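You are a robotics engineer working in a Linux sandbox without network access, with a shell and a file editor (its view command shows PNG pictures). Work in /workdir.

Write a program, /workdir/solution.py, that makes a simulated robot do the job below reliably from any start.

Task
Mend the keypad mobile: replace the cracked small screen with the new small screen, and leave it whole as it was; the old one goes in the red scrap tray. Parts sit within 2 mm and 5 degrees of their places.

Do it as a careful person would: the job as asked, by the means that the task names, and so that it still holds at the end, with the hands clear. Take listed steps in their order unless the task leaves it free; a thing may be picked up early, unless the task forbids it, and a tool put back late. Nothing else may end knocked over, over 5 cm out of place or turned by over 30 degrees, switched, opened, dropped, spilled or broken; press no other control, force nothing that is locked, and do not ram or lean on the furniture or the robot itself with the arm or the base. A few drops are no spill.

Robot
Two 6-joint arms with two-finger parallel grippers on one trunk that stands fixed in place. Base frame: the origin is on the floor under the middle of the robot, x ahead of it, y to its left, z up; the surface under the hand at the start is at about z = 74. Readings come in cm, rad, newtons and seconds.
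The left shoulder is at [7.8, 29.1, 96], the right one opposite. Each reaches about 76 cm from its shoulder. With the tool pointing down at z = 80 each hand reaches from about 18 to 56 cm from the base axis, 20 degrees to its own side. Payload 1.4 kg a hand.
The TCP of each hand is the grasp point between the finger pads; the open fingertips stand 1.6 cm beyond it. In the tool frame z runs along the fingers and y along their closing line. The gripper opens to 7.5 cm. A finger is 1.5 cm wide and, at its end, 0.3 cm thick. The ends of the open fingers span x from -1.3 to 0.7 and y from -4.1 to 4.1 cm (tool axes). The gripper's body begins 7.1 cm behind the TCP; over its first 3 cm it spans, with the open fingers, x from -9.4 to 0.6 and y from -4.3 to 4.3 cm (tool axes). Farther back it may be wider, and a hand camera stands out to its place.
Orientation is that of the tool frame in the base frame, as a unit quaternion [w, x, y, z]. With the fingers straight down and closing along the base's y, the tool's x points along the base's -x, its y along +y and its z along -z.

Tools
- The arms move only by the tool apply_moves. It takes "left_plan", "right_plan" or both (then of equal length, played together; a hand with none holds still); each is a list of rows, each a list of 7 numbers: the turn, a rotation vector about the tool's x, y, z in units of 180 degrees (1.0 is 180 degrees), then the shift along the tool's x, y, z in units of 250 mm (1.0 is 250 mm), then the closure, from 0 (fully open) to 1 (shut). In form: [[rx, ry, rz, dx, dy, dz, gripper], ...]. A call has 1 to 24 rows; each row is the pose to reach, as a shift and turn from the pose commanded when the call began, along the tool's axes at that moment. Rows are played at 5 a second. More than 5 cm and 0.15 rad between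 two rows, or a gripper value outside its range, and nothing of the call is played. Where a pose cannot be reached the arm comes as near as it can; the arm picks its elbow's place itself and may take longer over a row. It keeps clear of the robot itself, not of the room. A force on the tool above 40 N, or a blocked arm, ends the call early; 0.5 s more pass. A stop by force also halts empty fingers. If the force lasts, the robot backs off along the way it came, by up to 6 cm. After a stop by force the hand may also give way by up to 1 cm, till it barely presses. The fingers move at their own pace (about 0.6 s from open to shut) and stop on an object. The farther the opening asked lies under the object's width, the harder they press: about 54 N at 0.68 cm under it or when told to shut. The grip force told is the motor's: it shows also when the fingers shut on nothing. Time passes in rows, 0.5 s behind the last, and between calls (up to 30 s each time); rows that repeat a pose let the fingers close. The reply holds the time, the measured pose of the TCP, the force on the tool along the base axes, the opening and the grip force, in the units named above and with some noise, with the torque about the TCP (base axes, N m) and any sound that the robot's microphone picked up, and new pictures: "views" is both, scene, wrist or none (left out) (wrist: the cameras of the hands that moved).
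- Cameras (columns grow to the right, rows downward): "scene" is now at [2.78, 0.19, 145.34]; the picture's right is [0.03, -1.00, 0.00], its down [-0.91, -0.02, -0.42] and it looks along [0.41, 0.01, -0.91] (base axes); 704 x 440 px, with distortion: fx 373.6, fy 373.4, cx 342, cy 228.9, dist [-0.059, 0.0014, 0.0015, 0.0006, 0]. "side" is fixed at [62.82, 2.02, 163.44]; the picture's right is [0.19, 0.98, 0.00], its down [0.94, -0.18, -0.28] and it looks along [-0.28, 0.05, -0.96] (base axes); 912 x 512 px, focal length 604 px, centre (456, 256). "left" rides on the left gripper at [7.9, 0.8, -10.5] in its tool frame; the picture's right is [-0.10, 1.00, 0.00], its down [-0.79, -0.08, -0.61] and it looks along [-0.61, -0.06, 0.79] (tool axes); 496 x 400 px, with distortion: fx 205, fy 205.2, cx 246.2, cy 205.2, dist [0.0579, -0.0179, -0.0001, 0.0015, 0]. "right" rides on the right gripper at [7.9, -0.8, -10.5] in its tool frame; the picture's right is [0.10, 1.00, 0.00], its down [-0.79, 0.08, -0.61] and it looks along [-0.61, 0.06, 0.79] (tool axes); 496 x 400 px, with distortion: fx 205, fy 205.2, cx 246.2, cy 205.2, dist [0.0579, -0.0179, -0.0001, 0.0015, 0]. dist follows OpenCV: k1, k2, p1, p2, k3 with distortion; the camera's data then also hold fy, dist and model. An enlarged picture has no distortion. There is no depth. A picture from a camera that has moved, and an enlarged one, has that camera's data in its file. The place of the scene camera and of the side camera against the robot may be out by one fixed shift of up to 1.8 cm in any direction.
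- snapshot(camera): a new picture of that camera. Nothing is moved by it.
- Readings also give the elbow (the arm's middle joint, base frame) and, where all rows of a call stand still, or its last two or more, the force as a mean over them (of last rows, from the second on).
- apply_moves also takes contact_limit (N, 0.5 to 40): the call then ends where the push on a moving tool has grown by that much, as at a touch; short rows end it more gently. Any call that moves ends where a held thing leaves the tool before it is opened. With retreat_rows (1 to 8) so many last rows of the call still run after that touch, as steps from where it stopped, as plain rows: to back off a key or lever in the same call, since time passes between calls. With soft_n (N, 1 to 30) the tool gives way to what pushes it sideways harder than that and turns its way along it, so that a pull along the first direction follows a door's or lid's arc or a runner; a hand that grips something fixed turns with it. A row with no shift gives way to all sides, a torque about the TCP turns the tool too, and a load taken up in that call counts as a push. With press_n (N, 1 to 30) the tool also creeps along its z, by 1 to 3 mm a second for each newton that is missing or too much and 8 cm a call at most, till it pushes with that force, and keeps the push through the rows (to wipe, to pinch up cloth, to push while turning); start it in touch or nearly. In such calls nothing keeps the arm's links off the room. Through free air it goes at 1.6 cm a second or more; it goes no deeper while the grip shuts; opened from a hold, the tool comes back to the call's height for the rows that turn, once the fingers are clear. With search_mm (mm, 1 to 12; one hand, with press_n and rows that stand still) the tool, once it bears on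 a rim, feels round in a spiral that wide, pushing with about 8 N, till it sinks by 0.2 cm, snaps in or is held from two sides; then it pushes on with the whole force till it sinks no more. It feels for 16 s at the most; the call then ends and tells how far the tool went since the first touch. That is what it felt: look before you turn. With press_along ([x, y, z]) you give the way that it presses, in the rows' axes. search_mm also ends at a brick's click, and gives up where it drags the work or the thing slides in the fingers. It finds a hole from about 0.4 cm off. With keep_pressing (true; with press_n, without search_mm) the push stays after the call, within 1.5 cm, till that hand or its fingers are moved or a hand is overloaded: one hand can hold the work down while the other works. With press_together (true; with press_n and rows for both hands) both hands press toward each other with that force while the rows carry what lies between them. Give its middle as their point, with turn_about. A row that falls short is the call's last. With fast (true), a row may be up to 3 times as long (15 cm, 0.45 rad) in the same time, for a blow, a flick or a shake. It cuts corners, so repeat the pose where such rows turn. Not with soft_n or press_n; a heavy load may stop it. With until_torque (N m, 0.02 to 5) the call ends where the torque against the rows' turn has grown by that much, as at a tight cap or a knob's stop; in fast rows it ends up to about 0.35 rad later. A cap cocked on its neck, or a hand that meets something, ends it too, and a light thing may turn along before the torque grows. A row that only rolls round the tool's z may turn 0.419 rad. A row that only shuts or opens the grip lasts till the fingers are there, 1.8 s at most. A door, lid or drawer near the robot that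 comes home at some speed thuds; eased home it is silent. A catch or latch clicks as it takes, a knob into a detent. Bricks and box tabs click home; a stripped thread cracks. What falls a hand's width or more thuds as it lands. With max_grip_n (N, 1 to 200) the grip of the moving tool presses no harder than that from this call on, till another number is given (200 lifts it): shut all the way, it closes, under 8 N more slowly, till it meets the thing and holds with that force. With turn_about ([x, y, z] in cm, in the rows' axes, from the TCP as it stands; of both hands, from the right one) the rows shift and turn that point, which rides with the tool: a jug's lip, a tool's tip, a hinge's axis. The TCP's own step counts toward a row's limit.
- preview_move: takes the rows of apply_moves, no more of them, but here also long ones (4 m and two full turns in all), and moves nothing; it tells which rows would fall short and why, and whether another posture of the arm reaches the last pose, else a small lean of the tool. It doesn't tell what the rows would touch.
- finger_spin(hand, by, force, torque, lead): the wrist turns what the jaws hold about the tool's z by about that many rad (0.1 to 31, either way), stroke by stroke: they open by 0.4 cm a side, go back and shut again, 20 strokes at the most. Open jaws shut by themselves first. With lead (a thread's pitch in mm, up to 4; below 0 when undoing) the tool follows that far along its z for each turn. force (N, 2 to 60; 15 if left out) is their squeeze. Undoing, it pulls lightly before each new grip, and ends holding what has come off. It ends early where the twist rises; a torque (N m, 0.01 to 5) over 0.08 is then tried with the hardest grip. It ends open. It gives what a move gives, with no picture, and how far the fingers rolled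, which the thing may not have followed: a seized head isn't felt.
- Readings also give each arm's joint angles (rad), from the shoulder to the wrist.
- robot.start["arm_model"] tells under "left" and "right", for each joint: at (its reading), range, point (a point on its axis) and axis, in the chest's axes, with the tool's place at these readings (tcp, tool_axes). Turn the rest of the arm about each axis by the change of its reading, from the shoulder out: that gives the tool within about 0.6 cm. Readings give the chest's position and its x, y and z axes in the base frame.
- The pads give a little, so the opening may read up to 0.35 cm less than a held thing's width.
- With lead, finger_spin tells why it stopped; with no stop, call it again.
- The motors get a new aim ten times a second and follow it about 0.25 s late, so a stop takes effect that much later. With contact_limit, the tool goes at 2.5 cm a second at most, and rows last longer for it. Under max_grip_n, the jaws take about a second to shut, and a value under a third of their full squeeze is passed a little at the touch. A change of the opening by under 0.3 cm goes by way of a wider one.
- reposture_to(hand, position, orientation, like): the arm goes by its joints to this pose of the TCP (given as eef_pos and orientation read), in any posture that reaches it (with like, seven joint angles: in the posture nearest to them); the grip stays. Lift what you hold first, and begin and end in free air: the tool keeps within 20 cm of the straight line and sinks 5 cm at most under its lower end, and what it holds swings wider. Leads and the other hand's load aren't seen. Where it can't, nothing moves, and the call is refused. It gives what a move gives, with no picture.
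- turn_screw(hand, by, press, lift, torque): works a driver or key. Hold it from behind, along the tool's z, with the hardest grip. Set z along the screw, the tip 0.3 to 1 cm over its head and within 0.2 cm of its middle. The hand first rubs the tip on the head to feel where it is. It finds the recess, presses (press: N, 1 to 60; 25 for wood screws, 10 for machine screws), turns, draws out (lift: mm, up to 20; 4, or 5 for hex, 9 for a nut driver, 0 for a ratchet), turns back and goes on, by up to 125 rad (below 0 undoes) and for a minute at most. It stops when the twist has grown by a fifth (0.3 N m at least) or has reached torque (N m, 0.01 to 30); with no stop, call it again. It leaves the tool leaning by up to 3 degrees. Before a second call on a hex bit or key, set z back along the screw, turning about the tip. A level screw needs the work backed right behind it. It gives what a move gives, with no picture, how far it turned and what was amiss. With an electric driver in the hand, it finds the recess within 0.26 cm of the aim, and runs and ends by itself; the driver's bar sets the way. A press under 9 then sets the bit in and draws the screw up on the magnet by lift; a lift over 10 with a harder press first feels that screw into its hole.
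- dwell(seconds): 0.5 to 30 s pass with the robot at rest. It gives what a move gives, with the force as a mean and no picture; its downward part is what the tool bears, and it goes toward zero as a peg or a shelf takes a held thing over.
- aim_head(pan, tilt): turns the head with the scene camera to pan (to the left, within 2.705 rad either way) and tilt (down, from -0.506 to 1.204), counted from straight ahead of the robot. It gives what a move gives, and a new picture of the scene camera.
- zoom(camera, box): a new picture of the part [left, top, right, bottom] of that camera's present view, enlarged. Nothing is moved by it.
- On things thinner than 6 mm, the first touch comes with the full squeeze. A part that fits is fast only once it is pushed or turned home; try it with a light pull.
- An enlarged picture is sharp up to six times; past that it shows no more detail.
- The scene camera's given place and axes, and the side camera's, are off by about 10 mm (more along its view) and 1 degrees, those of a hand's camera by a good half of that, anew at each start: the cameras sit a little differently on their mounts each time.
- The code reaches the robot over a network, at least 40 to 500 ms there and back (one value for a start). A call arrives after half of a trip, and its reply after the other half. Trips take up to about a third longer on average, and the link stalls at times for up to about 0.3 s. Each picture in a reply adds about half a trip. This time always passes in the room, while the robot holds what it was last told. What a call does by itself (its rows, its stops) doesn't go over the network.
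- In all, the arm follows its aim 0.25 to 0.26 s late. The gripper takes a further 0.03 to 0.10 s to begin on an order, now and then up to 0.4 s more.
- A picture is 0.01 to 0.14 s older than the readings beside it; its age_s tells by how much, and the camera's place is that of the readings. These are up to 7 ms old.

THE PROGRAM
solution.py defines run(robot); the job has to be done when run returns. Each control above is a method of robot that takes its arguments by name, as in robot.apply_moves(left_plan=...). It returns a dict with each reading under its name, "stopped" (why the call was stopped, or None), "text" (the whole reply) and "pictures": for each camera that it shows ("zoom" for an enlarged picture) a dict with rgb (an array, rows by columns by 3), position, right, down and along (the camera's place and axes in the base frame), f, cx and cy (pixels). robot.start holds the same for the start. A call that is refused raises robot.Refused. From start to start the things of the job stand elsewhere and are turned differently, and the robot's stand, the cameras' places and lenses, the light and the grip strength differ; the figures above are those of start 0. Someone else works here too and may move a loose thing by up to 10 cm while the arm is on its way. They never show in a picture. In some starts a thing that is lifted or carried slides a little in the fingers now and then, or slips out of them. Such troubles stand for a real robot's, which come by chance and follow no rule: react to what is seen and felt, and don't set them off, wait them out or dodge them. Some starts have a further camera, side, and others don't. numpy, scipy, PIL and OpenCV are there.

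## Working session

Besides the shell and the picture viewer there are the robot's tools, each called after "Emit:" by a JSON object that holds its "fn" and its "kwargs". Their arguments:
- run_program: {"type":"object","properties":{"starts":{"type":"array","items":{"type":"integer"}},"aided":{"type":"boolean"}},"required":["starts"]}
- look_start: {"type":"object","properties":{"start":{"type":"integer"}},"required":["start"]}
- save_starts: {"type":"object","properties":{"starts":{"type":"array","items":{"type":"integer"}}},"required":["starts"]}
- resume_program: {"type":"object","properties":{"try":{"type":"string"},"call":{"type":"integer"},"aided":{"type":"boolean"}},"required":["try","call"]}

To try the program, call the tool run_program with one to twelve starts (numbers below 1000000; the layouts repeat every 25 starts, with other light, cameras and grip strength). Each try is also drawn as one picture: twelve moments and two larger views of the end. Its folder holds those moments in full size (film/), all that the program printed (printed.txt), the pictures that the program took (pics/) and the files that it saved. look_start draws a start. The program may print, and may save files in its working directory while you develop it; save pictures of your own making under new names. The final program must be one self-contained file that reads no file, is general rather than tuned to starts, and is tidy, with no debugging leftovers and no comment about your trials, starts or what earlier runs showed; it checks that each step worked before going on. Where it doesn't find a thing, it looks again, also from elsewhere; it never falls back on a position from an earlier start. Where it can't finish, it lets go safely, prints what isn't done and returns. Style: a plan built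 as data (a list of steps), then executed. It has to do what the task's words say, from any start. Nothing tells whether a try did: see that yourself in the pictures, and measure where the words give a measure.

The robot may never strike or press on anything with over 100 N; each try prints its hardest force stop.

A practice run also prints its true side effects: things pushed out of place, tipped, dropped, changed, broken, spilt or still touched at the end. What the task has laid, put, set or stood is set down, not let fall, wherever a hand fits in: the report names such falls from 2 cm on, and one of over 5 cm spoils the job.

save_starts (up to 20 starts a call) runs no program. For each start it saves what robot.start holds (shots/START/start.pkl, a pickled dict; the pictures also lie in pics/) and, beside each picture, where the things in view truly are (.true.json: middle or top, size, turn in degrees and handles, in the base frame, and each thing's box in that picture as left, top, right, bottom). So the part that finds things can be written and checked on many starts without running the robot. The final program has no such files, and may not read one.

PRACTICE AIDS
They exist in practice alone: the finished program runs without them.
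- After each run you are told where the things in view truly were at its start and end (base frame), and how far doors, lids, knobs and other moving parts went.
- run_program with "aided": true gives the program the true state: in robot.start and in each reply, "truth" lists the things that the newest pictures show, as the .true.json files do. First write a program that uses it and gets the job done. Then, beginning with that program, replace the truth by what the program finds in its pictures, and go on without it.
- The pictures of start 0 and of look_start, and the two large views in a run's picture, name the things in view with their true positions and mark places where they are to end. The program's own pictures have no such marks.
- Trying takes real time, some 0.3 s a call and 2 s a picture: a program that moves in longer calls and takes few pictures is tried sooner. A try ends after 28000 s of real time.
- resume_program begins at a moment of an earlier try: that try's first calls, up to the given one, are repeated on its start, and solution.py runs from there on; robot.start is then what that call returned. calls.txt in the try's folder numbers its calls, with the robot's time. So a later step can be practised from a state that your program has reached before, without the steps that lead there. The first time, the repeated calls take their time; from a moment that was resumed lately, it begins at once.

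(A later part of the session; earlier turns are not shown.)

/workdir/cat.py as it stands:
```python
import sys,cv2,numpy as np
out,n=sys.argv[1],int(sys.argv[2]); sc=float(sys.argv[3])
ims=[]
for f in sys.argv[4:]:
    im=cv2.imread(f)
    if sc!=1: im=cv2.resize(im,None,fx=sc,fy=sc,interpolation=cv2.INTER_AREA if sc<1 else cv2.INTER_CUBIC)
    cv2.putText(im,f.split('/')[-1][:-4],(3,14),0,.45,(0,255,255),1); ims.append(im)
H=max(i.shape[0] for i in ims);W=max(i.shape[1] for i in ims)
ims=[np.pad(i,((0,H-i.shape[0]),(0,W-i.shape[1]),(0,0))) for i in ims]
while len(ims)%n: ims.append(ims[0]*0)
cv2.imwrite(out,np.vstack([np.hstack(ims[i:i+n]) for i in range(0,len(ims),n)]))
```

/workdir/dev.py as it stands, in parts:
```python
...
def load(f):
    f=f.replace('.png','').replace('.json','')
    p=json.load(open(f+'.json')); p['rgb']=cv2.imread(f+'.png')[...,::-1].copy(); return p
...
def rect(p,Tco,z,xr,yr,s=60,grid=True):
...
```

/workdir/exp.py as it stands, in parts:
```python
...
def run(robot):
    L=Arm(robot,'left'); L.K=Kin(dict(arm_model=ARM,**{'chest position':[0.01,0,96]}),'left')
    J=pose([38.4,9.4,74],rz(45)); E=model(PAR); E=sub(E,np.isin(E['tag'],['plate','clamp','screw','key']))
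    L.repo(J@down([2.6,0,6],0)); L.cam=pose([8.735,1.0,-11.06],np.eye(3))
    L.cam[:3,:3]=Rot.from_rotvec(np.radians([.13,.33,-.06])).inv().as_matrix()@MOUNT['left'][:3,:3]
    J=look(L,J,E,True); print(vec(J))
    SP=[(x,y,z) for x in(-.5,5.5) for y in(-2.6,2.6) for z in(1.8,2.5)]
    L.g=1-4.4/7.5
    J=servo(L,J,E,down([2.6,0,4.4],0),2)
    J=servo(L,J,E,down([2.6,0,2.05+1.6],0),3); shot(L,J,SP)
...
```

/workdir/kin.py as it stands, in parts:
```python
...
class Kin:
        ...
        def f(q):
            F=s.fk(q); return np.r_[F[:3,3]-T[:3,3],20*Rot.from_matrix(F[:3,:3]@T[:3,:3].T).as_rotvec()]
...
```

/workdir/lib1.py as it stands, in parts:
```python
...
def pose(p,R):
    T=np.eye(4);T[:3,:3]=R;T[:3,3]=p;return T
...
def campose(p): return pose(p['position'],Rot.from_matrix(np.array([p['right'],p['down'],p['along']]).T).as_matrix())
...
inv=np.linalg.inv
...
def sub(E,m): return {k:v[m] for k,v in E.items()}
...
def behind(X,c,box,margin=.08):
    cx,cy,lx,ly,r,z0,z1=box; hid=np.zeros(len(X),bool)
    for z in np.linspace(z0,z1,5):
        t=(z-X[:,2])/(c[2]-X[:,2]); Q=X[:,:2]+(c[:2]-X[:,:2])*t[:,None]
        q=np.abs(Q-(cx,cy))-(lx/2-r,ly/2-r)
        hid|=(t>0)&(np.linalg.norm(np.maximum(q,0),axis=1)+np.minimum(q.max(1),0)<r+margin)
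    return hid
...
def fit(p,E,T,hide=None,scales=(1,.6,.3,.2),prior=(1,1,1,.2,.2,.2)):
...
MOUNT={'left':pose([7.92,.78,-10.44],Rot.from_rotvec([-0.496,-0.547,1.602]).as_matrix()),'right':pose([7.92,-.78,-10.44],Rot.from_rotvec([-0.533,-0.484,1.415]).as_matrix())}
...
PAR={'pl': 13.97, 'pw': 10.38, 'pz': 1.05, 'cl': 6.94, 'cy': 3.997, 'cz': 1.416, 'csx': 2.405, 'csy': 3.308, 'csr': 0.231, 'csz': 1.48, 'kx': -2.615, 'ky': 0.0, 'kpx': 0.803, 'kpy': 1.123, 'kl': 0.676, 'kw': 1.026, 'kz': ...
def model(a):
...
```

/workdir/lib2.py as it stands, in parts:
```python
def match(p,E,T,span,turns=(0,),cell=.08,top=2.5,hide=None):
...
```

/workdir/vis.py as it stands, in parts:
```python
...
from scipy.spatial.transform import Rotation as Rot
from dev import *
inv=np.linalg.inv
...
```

View /workdir/v/a.png

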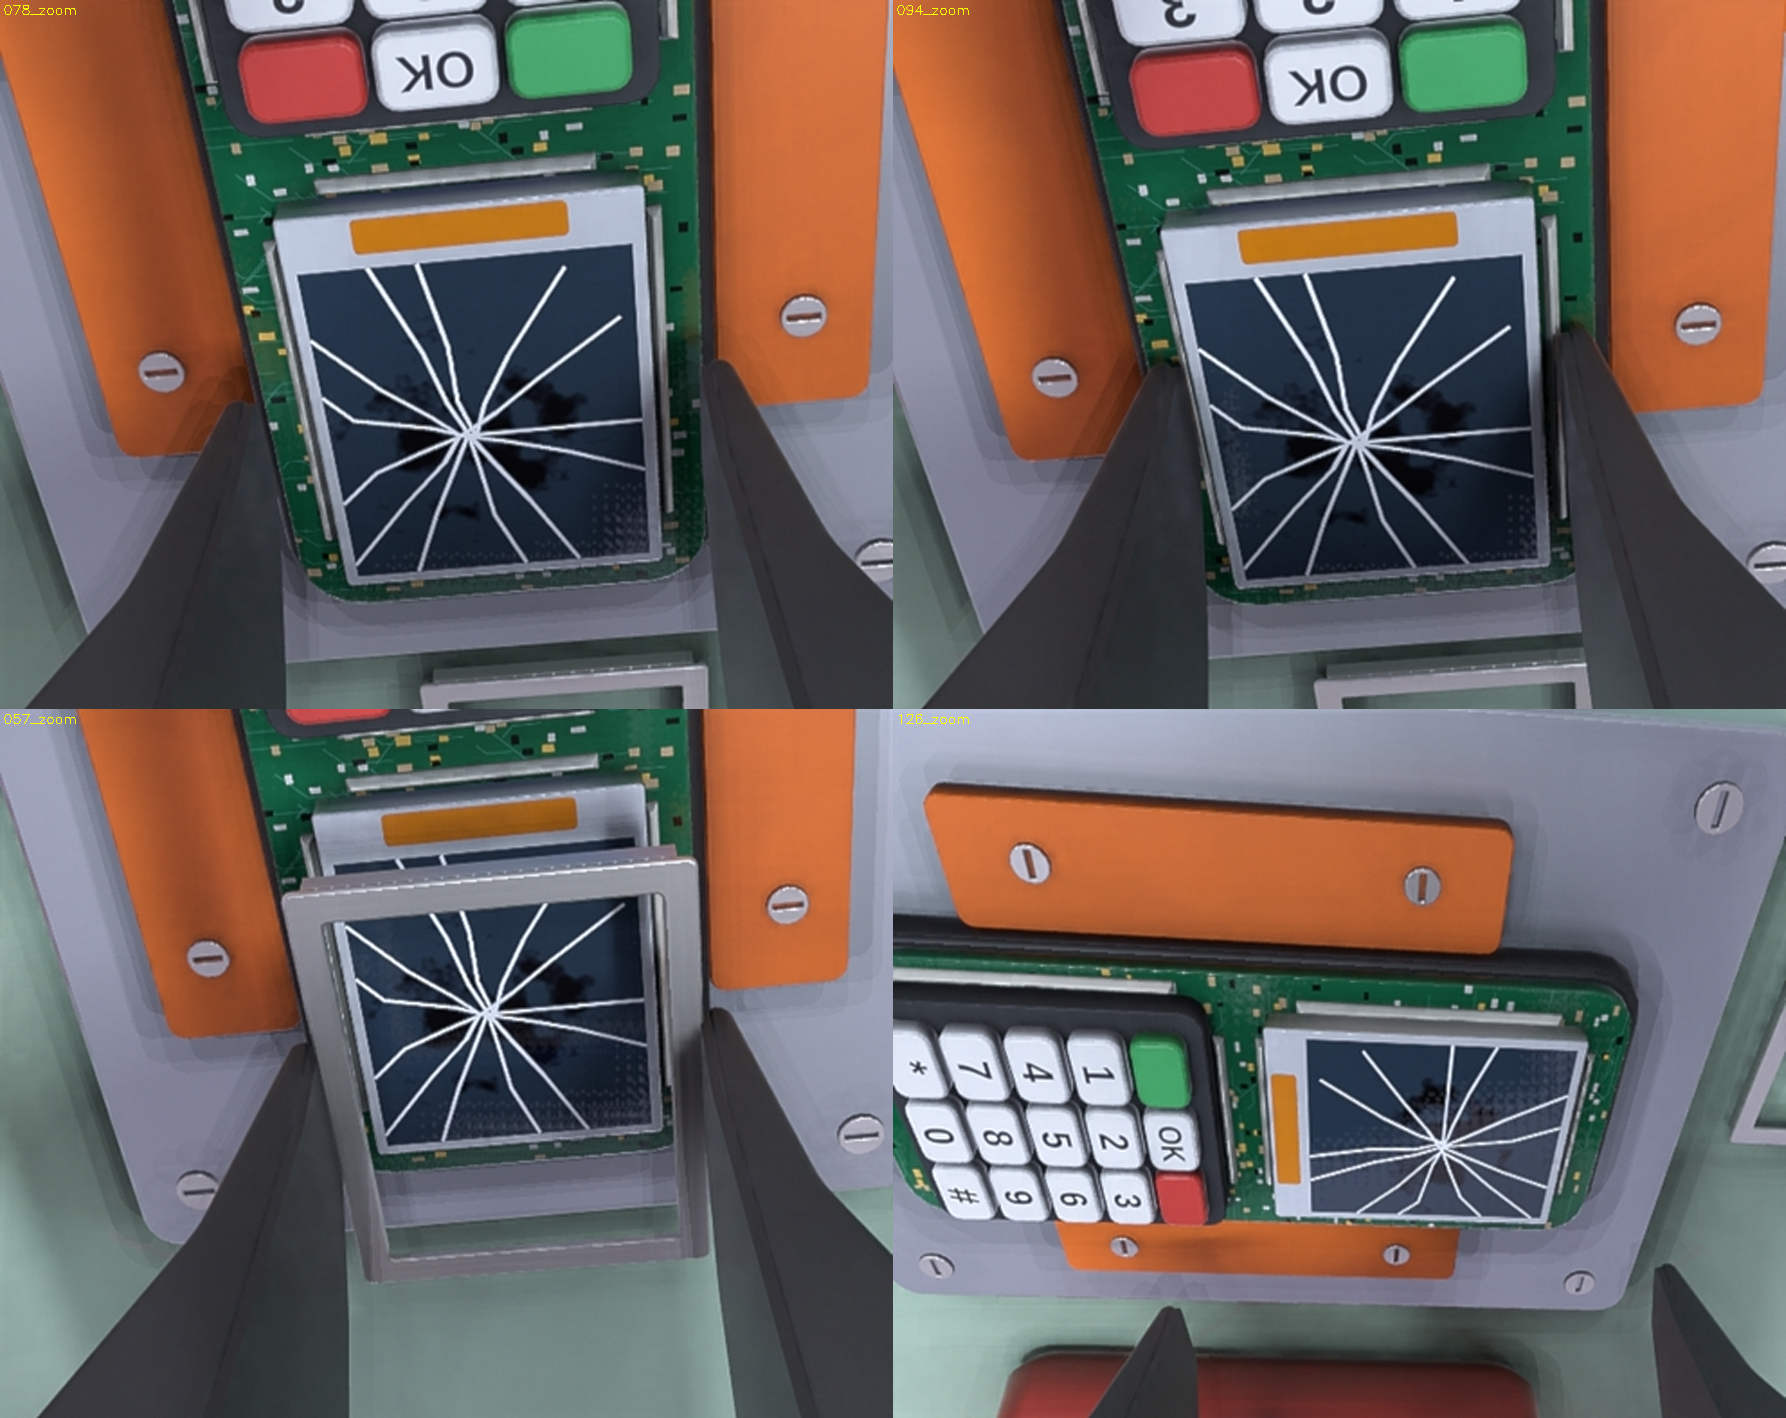

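```bash
cd /workdir && cat > m1.py <<'E'
exec(open('lib1.py').read().replace('from dev import *',''));exec(open('lib2.py').read())
from dev import *
E=model(PAR); E=sub(E,np.isin(E['tag'],['plate','clamp','screw','key']))
def hide(E,X,u,T): return np.isin(E['tag'],['plate','clamp','screw'])&behind(X,inv(T)[:3,3],(0,0,11.2,4.8,.9,1.1,1.9))
Tw=pose([38.318,9.906,73.755],Rot.from_rotvec(np.radians([2.675,2.713,46.772])).as_matrix()); out=[]
cam=pose([8.735,1.0,-11.06],Rot.from_rotvec(np.radians([.13,.33,-.06])).inv().as_matrix()@MOUNT['left'][:3,:3])
for i in (78,94,113,116,120,123,126,130,133):
    p=load(f'runs/010_start0/pics/{i:03d}_zoom'); T=inv(campose(p)@inv(MOUNT['left'])@cam)@Tw
    s,T=match(p,E,T,3,(-6,-3,0,3,6),.1,1.8,hide); T,f=fit(p,E,T,hide,(1,.6,.4,.3,.2)); print(i,s,f['s'],f['ok'].mean(),inv(T)[:3,3]); out.append((p,T))
pickle.dump(out,open('v/noclip.pkl','wb'))
ims=[rect(p,T,2.0,(-.6,5.6),(-2.4,2.4),110) for p,T in out]
cv2.imwrite('v/a.png',np.vstack([np.hstack([ims[i] for i in (0,4)]),np.hstack([ims[i] for i in (6,7)]),np.hstack([ims[i] for i in (5,8)])]))
E
python3 m1.py
```

```text
78 0.4166767 0.3 0.24842767295597484 [-6.171  0.989 15.365]
94 0.41365933 0.3 0.2641509433962264 [-6.205  1.021 14.646]
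113 0.7875067 0.3 0.8270440251572327 [-6.174  0.893 16.769]
116 0.8016045 0.3 0.8270440251572327 [-6.137  0.83  15.859]
120 0.71871346 0.3 0.7389937106918238 [ 1.724  1.393 19.452]
123 0.7843823 0.3 0.8679245283018868 [-9.237  0.551 12.371]
126 0.76478904 0.3 0.8176100628930818 [ 1.589  9.226 13.643]
130 0.70763725 0.3 0.8081761006289309 [11.416 -1.39  15.809]
133 0.7644183 0.3 0.8773584905660378 [13.009 -1.349 12.562]
```

View /workdir/v/a.png

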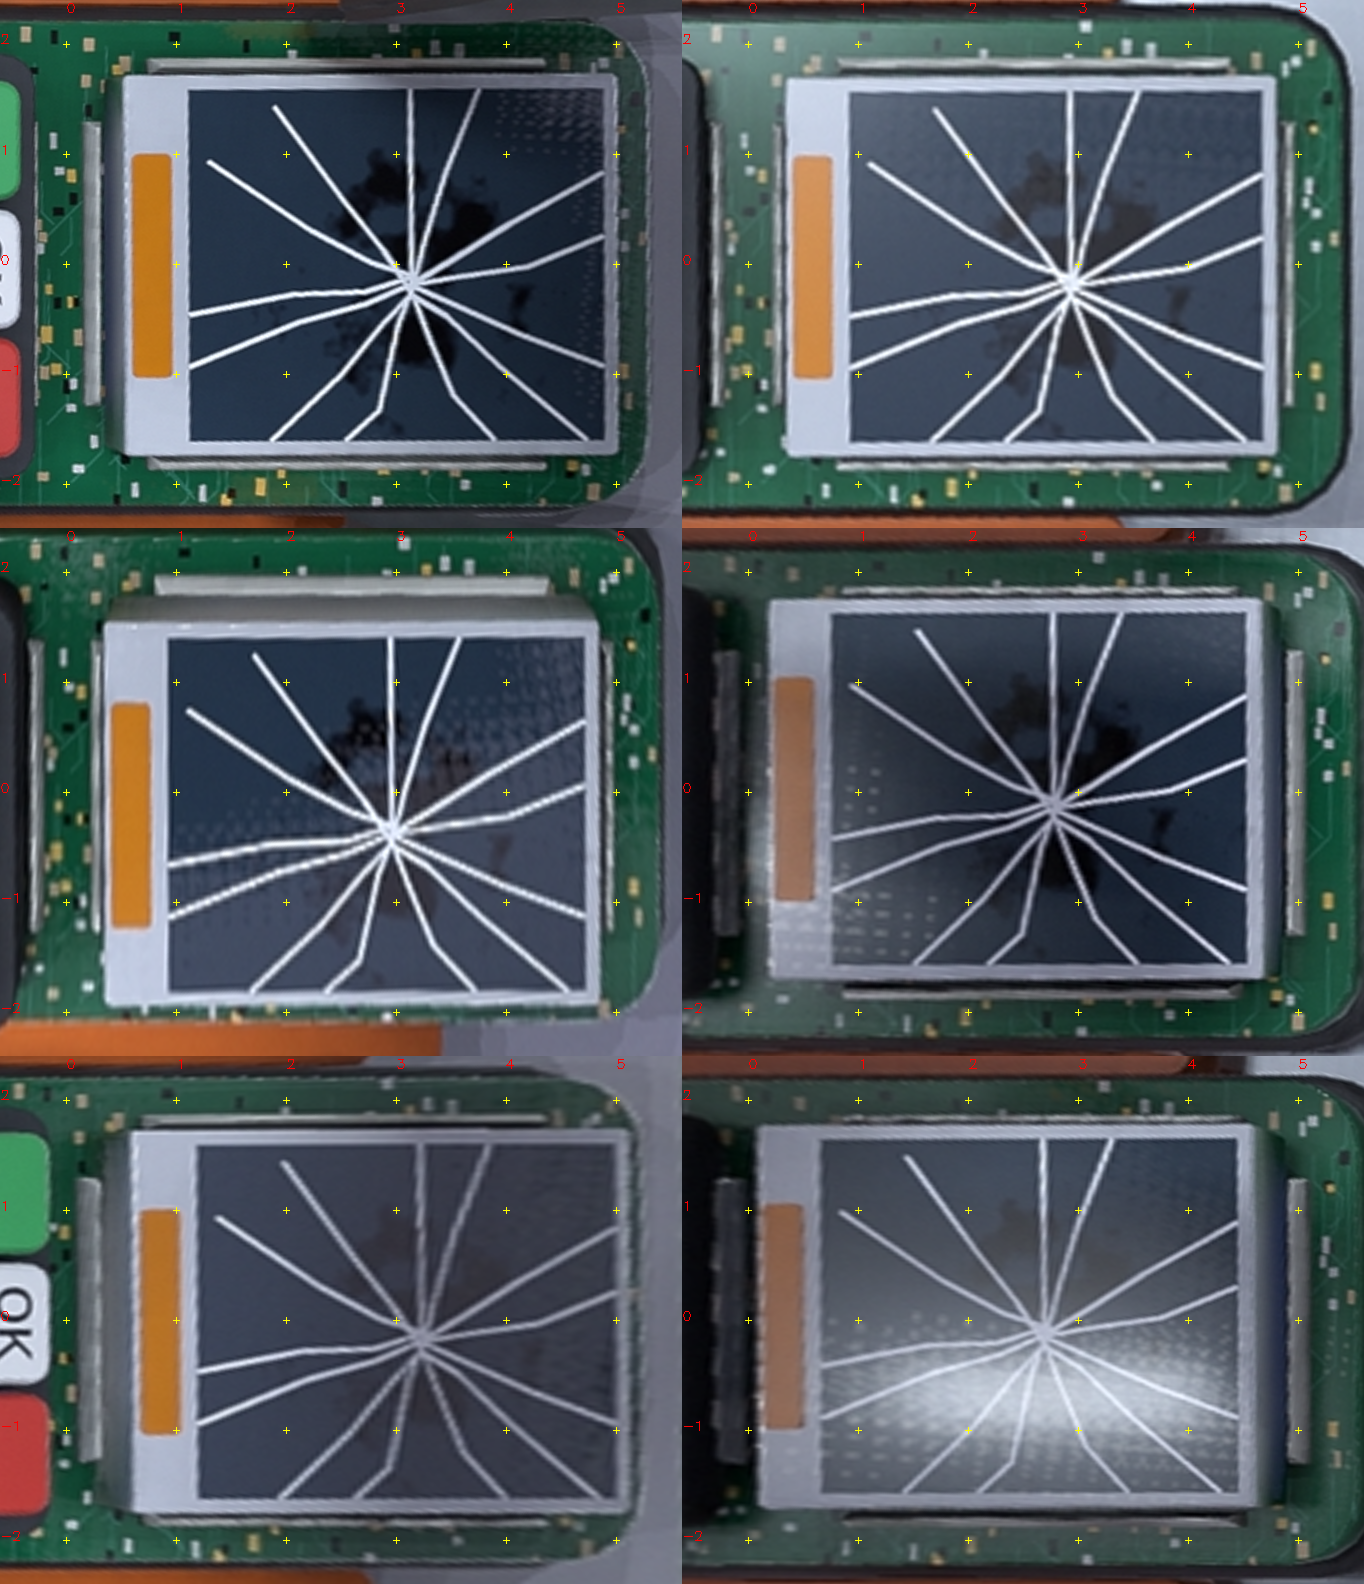

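```bash
mkdir -p /workdir/src && cd /workdir && cat > src/a_geometry.py <<'E'
"""Replace the cracked screen of a keypad mobile.

The cover and the clip are taken off and laid on the bench, the cracked screen goes
into the red tray, the new one into its seat, and clip and cover are clicked back on.
Things are found by laying their outlines over the pictures: roughly with the head's
camera, then to a few tenths of a millimetre with the camera of the working hand.

Lengths are in cm, angles in degrees (joints in rad), and poses are 4 x 4 matrices.
A thing's own frame has its origin under its middle, z up and x along its length,
from the keypad's end of the mobile to the screen's.
"""
from dataclasses import dataclass
from itertools import product

import cv2
import numpy as np
from numpy.linalg import inv, norm
from scipy.optimize import least_squares
from scipy.spatial.transform import Rotation


class Trouble(Exception):
    """Something did not go as it should."""


# ---------------------------------------------------------------- poses

def pose(position=(0, 0, 0), rotation=np.eye(3)):
    matrix = np.eye(4)
    matrix[:3, :3], matrix[:3, 3] = rotation, position
    return matrix


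def shift(x=0, y=0, z=0):
    return pose((x, y, z))


def turn(x=0, y=0, z=0):
    """A turn by the rotation vector (x, y, z)."""
    return pose(rotation=Rotation.from_rotvec((x, y, z), degrees=True).as_matrix())


def angles(frame):
    return Rotation.from_matrix(frame[:3, :3]).as_rotvec(degrees=True)


def heading(frame):
    return np.degrees(np.arctan2(frame[1, 0], frame[0, 0]))


def tilt(frame):
    return np.degrees(np.arccos(np.clip(frame[2, 2], -1, 1)))


def levelled(frame):
    return pose(frame[:3, 3]) @ turn(z=heading(frame))


def at_height(frame, z):
    return shift(z=z - frame[2, 3]) @ frame


def between(start, end, share):
    position = start[:3, 3] + share * (end[:3, 3] - start[:3, 3])
    return pose(position, start[:3, :3]) @ turn(*share * angles(inv(start) @ end))


def carried(frame, points):
    """Points given in a frame, in that frame's parent."""
    return np.asarray(points, float) @ frame[:3, :3].T + frame[:3, 3]


def box(length, width, low, high):
    return np.array(list(product((-length / 2, length / 2), (-width / 2, width / 2), (low, high))))


E
cat > src/b_vision.py <<'E'
# ---------------------------------------------------------------- outlines in pictures

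# How the colour inside an edge differs from that outside it, as weights of R, G and B.
LIGHT = np.array([1, 1, 1]) / 3
ORANGE = np.array([1., 0, -1])
BLUE = -ORANGE
GREY = np.array([.5, -1, .5])
RED = np.array([1., -1, 0])
ANY = np.zeros(3)

# A point on an edge, its outward normal, and the bottom and top of the wall below it.
EDGE = np.dtype([('xy', float, 2), ('normal', float, 2), ('z', float, 2), ('tint', float, 3)])


def rectangle(length, width, z, tint, centre=(0, 0), corner=.1, spacing=.2, hole=False):
    """Edge points round a rectangle with rounded corners; z is a height or (bottom, top)."""
    half = np.array([length, width]) / 2 - corner
    points = []
    for axis, sign in product((0, 1), (1, -1)):
        normal, along = sign * np.eye(2)[axis], np.eye(2)[1 - axis]
        count = round(2 * half[1 - axis] / spacing)
        points += [(half * (normal + along * ((2 * i + 1) / count - 1)), normal)
                   for i in range(count)]
    count = 4 * int(1.6 * corner / spacing)
    for i in range(count):
        angle = (i + .5) / count * 2 * np.pi
        normal = np.array([np.cos(angle), np.sin(angle)])
        points.append((half * np.sign(normal), normal))
    return np.array([(centre + xy + corner * normal, -normal if hole else normal,
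                      np.broadcast_to(z, 2), tint) for xy, normal in points], EDGE)


class View:
    """A picture without distortion, and where its camera was."""

    def __init__(self, picture):
        self.rgb = picture['rgb'].astype(np.float32)
        self.focal, self.centre = picture['f'], np.array([picture['cx'], picture['cy']])
        axes = np.array([picture['right'], picture['down'], picture['along']]).T
        self.pose = pose(picture['position'], Rotation.from_matrix(axes).as_matrix())
        self.blocked = np.zeros(self.rgb.shape[:2], np.uint8)

    def pixels(self, points):
        seen = carried(inv(self.pose), points)
        return seen[..., :2] / np.maximum(seen[..., 2:], .1) * self.focal + self.centre

    def sample(self, image, pixels, border=cv2.BORDER_REPLICATE, **options):
        pixels = pixels.astype(np.float32)
        return cv2.remap(image, pixels, None, cv2.INTER_LINEAR, borderMode=border, **options)

    def block(self, corners):
        """Leave out of account whatever lies behind a convex body."""
        hull = cv2.convexHull(self.pixels(corners).clip(-9999, 9999).astype(np.int32))
        cv2.fillConvexPoly(self.blocked, hull, 1)
        cv2.polylines(self.blocked, [hull], True, 1, 5)

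    def shows(self, pixels):
        return self.sample(self.blocked, pixels, cv2.BORDER_CONSTANT, borderValue=1) == 0

    def from_above(self, frame, half, cell):
        """The plane z = 0 of a frame, drawn square (columns x, rows y), and where it shows."""
        steps = np.arange(-half, half + 1) * cell
        grid = np.stack(np.broadcast_arrays(steps[None], steps[:, None], 0.), -1)
        pixels = self.pixels(carried(frame, grid))
        coarseness = cell * self.focal / norm(frame[:3, 3] - self.pose[:3, 3])
        smooth = cv2.GaussianBlur(self.rgb, (0, 0), max(.35 * coarseness, .3))
        return self.sample(smooth, pixels), self.shows(pixels)

    def edge_normals(self, points, tangents, outward):
        """Edge points in pixels, with the picture's outward normals and its pixels per cm."""
        pixels = self.pixels(points)
        normals = (self.pixels(points + .01 * tangents) - pixels)[:, ::-1] * (1, -1)
        normals /= norm(normals, axis=1, keepdims=True)
        scale = ((self.pixels(points + .01 * outward) - pixels) * normals).sum(1) * 100
        return pixels, normals * np.sign(scale)[:, None], np.abs(scale)

    def nearest_edges(self, pixels, normals, tints, reach):
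        """Where, within reach along each normal, the colour steps, and by how much."""
        limit = np.ceil(reach.max()) + 2
        steps = np.arange(-limit, limit + .1, .5)
        lines = pixels[:, None] + normals[:, None] * steps[:, None]
        aside = (normals[:, ::-1] * (1, -1))[:, None]
        colour = sum(self.sample(self.rgb, lines + k * aside) for k in (-1, 0, 1)) / 3
        fall = (colour[:, :-4] + colour[:, 1:-3] - colour[:, 3:-1] - colour[:, 4:]) / 2
        fall = np.where(tints.any(1)[:, None], (fall * tints[:, None]).sum(2),
                        norm(fall, axis=2) / 1.7)
        steps, before, here, after = steps[3:-3], fall[:, :-2], fall[:, 1:-1], fall[:, 2:]
        away = steps / reach[:, None]
        peaks = (here >= before) & (here > after) & (np.abs(away) <= 1)
        best = np.arange(len(pixels)), (peaks * here * np.exp(-away ** 2 / 2)).argmax(1)
        bend = np.minimum(before[best] - 2 * here[best] + after[best], -1e-6)
        offset = steps[best[1]] + peaks[best] * (before[best] - after[best]) / bend / 4
        return pixels + normals * offset[:, None], peaks[best] * here[best]


@dataclass(eq=False)
class Shape:
    """A thing's edges, and the body (length, width, top) that hides the low ones."""
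    edges: np.ndarray
    body: tuple = None

    def silhouette(self, eye):
        """The edge points as they show from a place in the thing's frame, and which do."""
        edges = self.edges
        wall_shows = ((eye[:2] - edges['xy']) * edges['normal']).sum(1) > 0
        points = np.c_[edges['xy'], np.where(wall_shows, *edges['z'].T)]
        visible = np.ones(len(points), bool)
        if self.body:
            length, width, top = self.body
            for z in np.linspace(top - 1.2, top, 5):
                share = (z - points[:, 2:]) / (eye[2] - points[:, 2:])
                crossing = np.abs(points + share * (eye - points))[:, :2]
                inside = (crossing < (length / 2, width / 2)).all(1)
                visible &= ~(inside & (share[:, 0] > 0) & (points[:, 2] < top - .5))
        return points, visible


def match(view, shape, guess, span, turns, cell):
    """Try a shape at every shift within span and every turn; give (score, pose) of the best."""
    edges = shape.edges
    level = np.median(edges['z'][:, 1])
    room, radius = int(span / cell), int((norm(edges['xy'], axis=1).max() + 2) / cell)
    image, shown = view.from_above(guess @ shift(z=level), room + radius, cell)
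    image = cv2.GaussianBlur(image, (0, 0), .7)
    slope = np.stack([cv2.Sobel(image, -1, 1, 0), cv2.Sobel(image, -1, 0, 1)], -1) / 8
    eye = (inv(guess) @ view.pose)[:3, 3]
    maps = {}

    def agreement(direction, tint):
        """How well each place agrees with an edge of one of 16 directions."""
        if (direction, *tint) not in maps:
            cos, sin = np.cos(direction * np.pi / 8), np.sin(direction * np.pi / 8)
            across, along = slope @ np.float32([cos, sin]), slope @ np.float32([-sin, cos])
            if tint.any():
                across, along = -across @ np.float32(tint), along @ np.float32(tint)
            else:
                across, along = norm(across, axis=2) / 1.7, norm(along, axis=2) / 1.7
            value = np.maximum(across - np.abs(along) / 2, 0) / (np.hypot(across, along) + 2)
            value = .6 * cv2.dilate(value, np.ones((3, 3))) + .4 * value
            maps[direction, *tint] = np.where(shown, value, np.float32(.35))
        return maps[direction, *tint]

    best = -1, guess
    for angle in turns:
        spin = turn(z=angle)
        points, visible = shape.silhouette(carried(spin.T, eye))
        points = carried(spin, points)
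        points += (eye - points) * (level - points[:, 2:]) / (eye[2] - points[:, 2:])
        cells = (np.round(points[:, :2] / cell).astype(int) + radius).clip(0, 2 * radius)
        normals = np.degrees(np.arctan2(*edges['normal'].T[::-1])) + angle
        directions = np.round(normals / 22.5).astype(int) % 16
        score = sum(agreement(direction, tint)[y:y + 2 * room + 1, x:x + 2 * room + 1]
                    for (x, y), direction, tint
                    in zip(cells[visible], directions[visible], edges['tint'][visible]))
        _, top, _, (x, y) = cv2.minMaxLoc(score / np.float32(visible.sum()))
        if top > best[0]:
            best = top, guess @ shift((x - room) * cell, (y - room) * cell) @ spin
    return best


def fit(view, shape, guess, reaches=(.25, .15, .08, .05), height=1., lean=4.):
    """Refine a pose on the picture's edges; give the share of edges that agree, and the pose.

    height and lean say how far the guess may be out in those respects.
    """
    edges, frame = shape.edges, guess
    outward = np.c_[edges['normal'], np.zeros(len(edges))]
    stiffness = 1 / np.r_[1, 1, height, np.radians([lean, lean, 10])] ** 2
    for reach in reaches:
        points, visible = shape.silhouette((inv(frame) @ view.pose)[:3, 3])
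        pixels, normals, scale = view.edge_normals(
            carried(frame, points), np.cross(outward, (0, 0, 1)) @ frame[:3, :3].T,
            outward @ frame[:3, :3].T)
        visible &= view.shows(pixels[None])[0]
        found, contrast = view.nearest_edges(pixels, normals, edges['tint'],
                                             (reach * scale).clip(2, 40))
        usable = visible & (contrast > 4)
        if usable.sum() < 15:
            return 0., frame
        for _ in range(5):
            local = inv(view.pose) @ frame
            seen = carried(local, points)
            misses = ((found - view.pixels(carried(frame, points))) * normals).sum(1)
            push = np.c_[normals, -(normals * seen[:, :2]).sum(1) / seen[:, 2]]
            push = push * view.focal / seen[:, 2:] @ local[:3, :3]
            jacobian = np.c_[push, np.cross(points, push)]
            spread = max(2.2 * np.median(np.abs(misses[usable])), .5)
            weights = usable * np.minimum(contrast / 30, 1) / (1 + (misses / spread) ** 2) ** 2
            weighted = jacobian.T * weights / (2 * spread) ** 2
            moved = inv(guess) @ frame
            moved = np.r_[moved[:3, 3], np.radians(angles(moved))]
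            step = np.linalg.solve(weighted @ jacobian + np.diag(stiffness),
                                   weighted @ misses - stiffness * moved)
            frame = frame @ shift(*step[:3]) @ turn(*np.degrees(step[3:]))
    agree = usable & (np.abs(misses) < np.maximum(.03 * scale, .7))
    view.last = dict(pixels=pixels, found=found, normals=normals, usable=usable, visible=visible, agree=agree, misses=misses)  #DEV
    return agree.sum() / max(visible.sum(), .4 * len(edges)), frame


E
cat > d.py <<'E'
# development helpers
import json,glob,pickle,sys,time
for _f in sorted(glob.glob('/workdir/src/[a-e]_*.py')): exec(compile(open(_f).read(),_f,'exec'))
np.set_printoptions(precision=3,suppress=True,linewidth=170)
def load(f):
    f=f.replace('.png','').replace('.json','')
    p=json.load(open(f+'.json')); p['rgb']=cv2.imread(f+'.png')[...,::-1].copy(); return p
def vec(T): return np.r_[T[:3,3],angles(T)]
def draw(v,k=1.5):
    im=cv2.resize(v.rgb[...,::-1].astype('u1'),None,fx=k,fy=k,interpolation=cv2.INTER_CUBIC); f=v.last
    for u,vis,us,ag in zip(f['pixels'],f['visible'],f['usable'],f['agree']):
        if vis and abs(u).max()<3000: cv2.circle(im,tuple(int(x) for x in((u+.5)*k-.5)*16),20,(0,255,0) if ag else (0,0,255) if us else (255,255,0),-1,cv2.LINE_AA,4)
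    return im
def sheet(ims,n,out='v/a.png'):
    H=max(i.shape[0] for i in ims);W=max(i.shape[1] for i in ims)
    ims=[np.pad(i,((0,H-i.shape[0]),(0,W-i.shape[1]),(0,0))) for i in ims]
    while len(ims)%n: ims.append(ims[0]*0)
    cv2.imwrite(out,np.vstack([np.hstack(ims[i:i+n]) for i in range(0,len(ims),n)]))
E
cat > src/c_things.py <<'E'
# ---------------------------------------------------------------- the things of the job

def clamp_edges(side):
    """One of the two orange clamps that hold the mobile, without the side that touches it."""
    bar = rectangle(6.94, 1.6, (1.05, 1.416), ORANGE, (0, side * 3.197), .15, .3)
    screws = [rectangle(.462, .462, (1.416, 1.48), -ORANGE, (x, side * 3.308), .231, .12)
              for x in (-2.405, 2.405)]
    return np.concatenate([bar[bar['normal'][:, 1] * side > -.1], *screws])


PLATE = rectangle(13.97, 10.38, (0, 1.05), GREY, corner=.5, spacing=.7)
KEYS = [rectangle(.676, 1.026, 2.581, LIGHT, (-2.615 + .803 * row, 1.123 * column), .14, .25)
        for row, column in product(range(-2, 3), (-1, 0, 1)) if row < 2 or column == 0]
HOLDER = Shape(np.concatenate([PLATE, clamp_edges(1), clamp_edges(-1), *KEYS]), (11.3, 4.9, 2.5))


E
cat > ba2.py <<'E'
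exec(open('d.py').read())
def mk(kind,a):
    if kind=='screen':
        return Shape(np.concatenate([rectangle(a['l'],a['w'],a['z'],ANY,corner=.1,spacing=.2),rectangle(a['gl'],a['gw'],a['gz'],ANY,(a['gx'],0),.1,.2),rectangle(a['tl'],a['tw'],a['gz'],ORANGE,(a['tx'],0),.06,.1)]))
    return Shape(np.concatenate([rectangle(a['l'],a['w'],(a['z0'],a['z']),ANY,corner=.15,spacing=.2),rectangle(a['il'],a['iw'],(a['z1'],a['z']),ANY,corner=.15,spacing=.2,hole=True)]))
for kind,pk,a,seat,skip in(('screen','noclip',dict(l=4.4,w=3.4,z=.42,gl=3.7,gw=3.12,gz=.43,gx=.22,tl=.35,tw=2.0,tx=-1.97),shift(2.58,-.02,1.8),()),('clip','open',dict(l=4.76,w=3.76,z=.4,z0=.39,z1=.35,il=4.1,iw=3.1),shift(2.6,0,1.9),(4,))):
    vs=[]
    for i,(p,T) in enumerate(pickle.load(open(f'v/{pk}.pkl','rb'))):
        if i in skip: continue
        v=View(p); v.pose=inv(T); q,J=fit(v,HOLDER,np.eye(4),(.1,.05)); v.pose=inv(J)@v.pose; vs.append(v); print(round(q,2),vec(J))
    a0=dict(a); keys=list(a); S=seat
    for rnd in range(4):
        sh=mk(kind,a); fs=[]
        for v in vs: fit(v,sh,S,(.08,.05),.01,.05); fs.append(v.last)
        def res(x):
            sh=mk(kind,dict(zip(keys,x))); T=seat@shift(x[-3],x[-2])@turn(z=x[-1]); o=[]
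            for v,f in zip(vs,fs):
                P,_=sh.silhouette((inv(T)@v.pose)[:3,3]); o.append(((f['found']-v.pixels(carried(T,P)))*f['normals']).sum(1)[f['usable']])
            return np.concatenate(o+[x[:len(keys)]-list(a0.values())])
        x=least_squares(res,np.r_[list(a.values()),0,0,0],loss='cauchy',f_scale=.4).x; a=dict(zip(keys,x)); S=seat@shift(x[-3],x[-2])@turn(z=x[-1])
    print(kind,{k:round(float(v),3) for k,v in a.items()},vec(S)); ims=[]
    for v in vs:
        q,T=fit(v,mk(kind,a),S,(.1,.06,.05)); print(round(q,2),vec(inv(S)@T)); u=(v.pixels(S[:3,3])*2).astype(int); im=np.pad(draw(v,2),((300,300),(300,300),(0,0))); ims.append(im[u[1]+90:u[1]+510,u[0]+90:u[0]+510])
    sheet(ims,4,f'v/{kind}.png')
E
python3 --version; python3 ba2.py
```

```text
Python 3.13.15
0.74 [ 0.    -0.    -0.001 -0.01   0.008 -0.001]
0.7 [ 0.001 -0.    -0.002  0.015 -0.012  0.011]
0.97 [-0.    -0.001 -0.    -0.015  0.007 -0.007]
0.97 [-0.    -0.    -0.001 -0.002  0.01  -0.006]
0.96 [-0.001 -0.    -0.002 -0.015 -0.006  0.009]
1.0 [ 0.001 -0.    -0.    -0.002 -0.02   0.001]
0.95 [-0.001 -0.002 -0.004 -0.001  0.011  0.   ]
0.82 [-0.001  0.     0.     0.005  0.017  0.005]
0.88 [-0.002  0.    -0.     0.015  0.013 -0.001]Traceback (most recent call last):
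  File "/workdir/ba2.py", line 20, in <module>
    x=least_squares(res,np.r_[list(a.values()),0,0,0],loss='cauchy',f_scale=.4).x; a=dict(zip(keys,x)); S=seat@shift(x[-3],x[-2])@turn(z=x[-1])
      ~~~~~~~~~~~~~^^^^^^^^^^^^^^^^^^^^^^^^^^^^^^^^^^^^^^^^^^^^^^^^^^^^^^^^^^^^
    return func(*args, **kwargs)
    result = trf(vector_fun.fun, vector_fun.jac, x0, f0, J0, lb, ub, ftol, xtol,
                 gtol, max_nfev, x_scale, loss_function, tr_solver,
                 tr_options.copy(), verbose, callback=callback_wrapped)
    return trf_no_bounds(
        fun, jac, x0, f0, J0, ftol, xtol, gtol, max_nfev, x_scale,
        loss_function, tr_solver, tr_options, verbose, callback=callback)
    f_new = fun(x_new)
    self._update_fun()
    ~~~~~~~~~~~~~~~~^^
    self.f = self.fun_wrapped(xp_copy(self.x))
             ~~~~~~~~~~~~~~~~^^^^^^^^^^^^^^^^^
    return np.atleast_1d(self.fun(x))
                         ~~~~~~~~^^^
    return self.f(x, *self.args, **self.kwargs)
           ~~~~~~^^^^^^^^^^^^^^^^^^^^^^^^^^^^^^
  File "/workdir/ba2.py", line 18, in res
    P,_=sh.silhouette((inv(T)@v.pose)[:3,3]); o.append(((f['found']-v.pixels(carried(T,P)))*f['normals']).sum(1)[f['usable']])
                                                         ~~~~~~~~~~^~~~~~~~~~~~~~~~~~~~~~~
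ValueError: operands could not be broadcast together with shapes (182,2) (180,2) 
```

```bash
cd /workdir && python3 - <<'E'
s=open('ba2.py').read()
s=s.replace("def mk(kind,a):","""def rectangle(l,w,z,tint,centre=(0,0),corner=.1,spacing=.2,hole=False,_r=rectangle,memo={}):
    l0,w0=memo.setdefault((kind,len(calls)),(l,w)); calls.append(0)
    e=_r(l0,w0,z,tint,(0,0),corner,spacing,hole); e['xy']=e['xy']*(l/l0,w/w0)+centre; return e
calls=[]
def mk(kind,a):
    calls.clear()""")
open('ba2.py','w').write(s)
E
python3 ba2.py | grep -v '^[01].[0-9]* \[.0.00' ; python3 cat.py v/a.png 1 1 v/screen.png v/clip.png; python3 -c "
import cv2,numpy as np
cv2.imwrite('/workdir/v/a.png',np.vstack([cv2.imread('/workdir/v/screen.png')[:840],cv2.imread('/workdir/v/clip.png')]))"
```

```text
0.74 [ 0.    -0.    -0.001 -0.01   0.008 -0.001]
0.97 [-0.    -0.001 -0.    -0.015  0.007 -0.007]
0.97 [-0.    -0.    -0.001 -0.002  0.01  -0.006]
screen {'l': 4.421, 'w': 3.402, 'z': 0.436, 'gl': 3.71, 'gw': 3.141, 'gz': 0.45, 'gx': 0.214, 'tl': 0.345, 'tw': 1.992, 'tx': -1.971} [2.582 0.005 1.8   0.    0.    0.175]
0.99 [ 0.042  0.009 -0.012  0.062  0.085  0.037]
0.98 [ 0.032 -0.039 -0.012  0.006  0.153 -0.16 ]
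0.99 [-0.015 -0.01  -0.042 -0.585  0.536 -0.006]
1.0 [-0.018 -0.     0.015 -0.105  0.07  -0.044]
0.98 [ 0.    -0.    -0.001 -0.011  0.008 -0.01 ]
0.97 [-0.     0.    -0.    -0.008  0.007 -0.004]
0.99 [ 0.    -0.     0.001 -0.001 -0.022 -0.005]
clip {'l': 4.738, 'w': 3.751, 'z': 0.449, 'z0': 0.422, 'z1': 0.422, 'il': 4.159, 'iw': 3.137} [ 2.599  0.     1.9    0.     0.    -0.019]
0.98 [-0.016 -0.001  0.023 -0.043  0.037  0.053]
0.98 [-0.013  0.    -0.017 -0.029 -0.117  0.018]
0.97 [-0.016  0.006 -0.023  0.08   0.203 -0.018]
```

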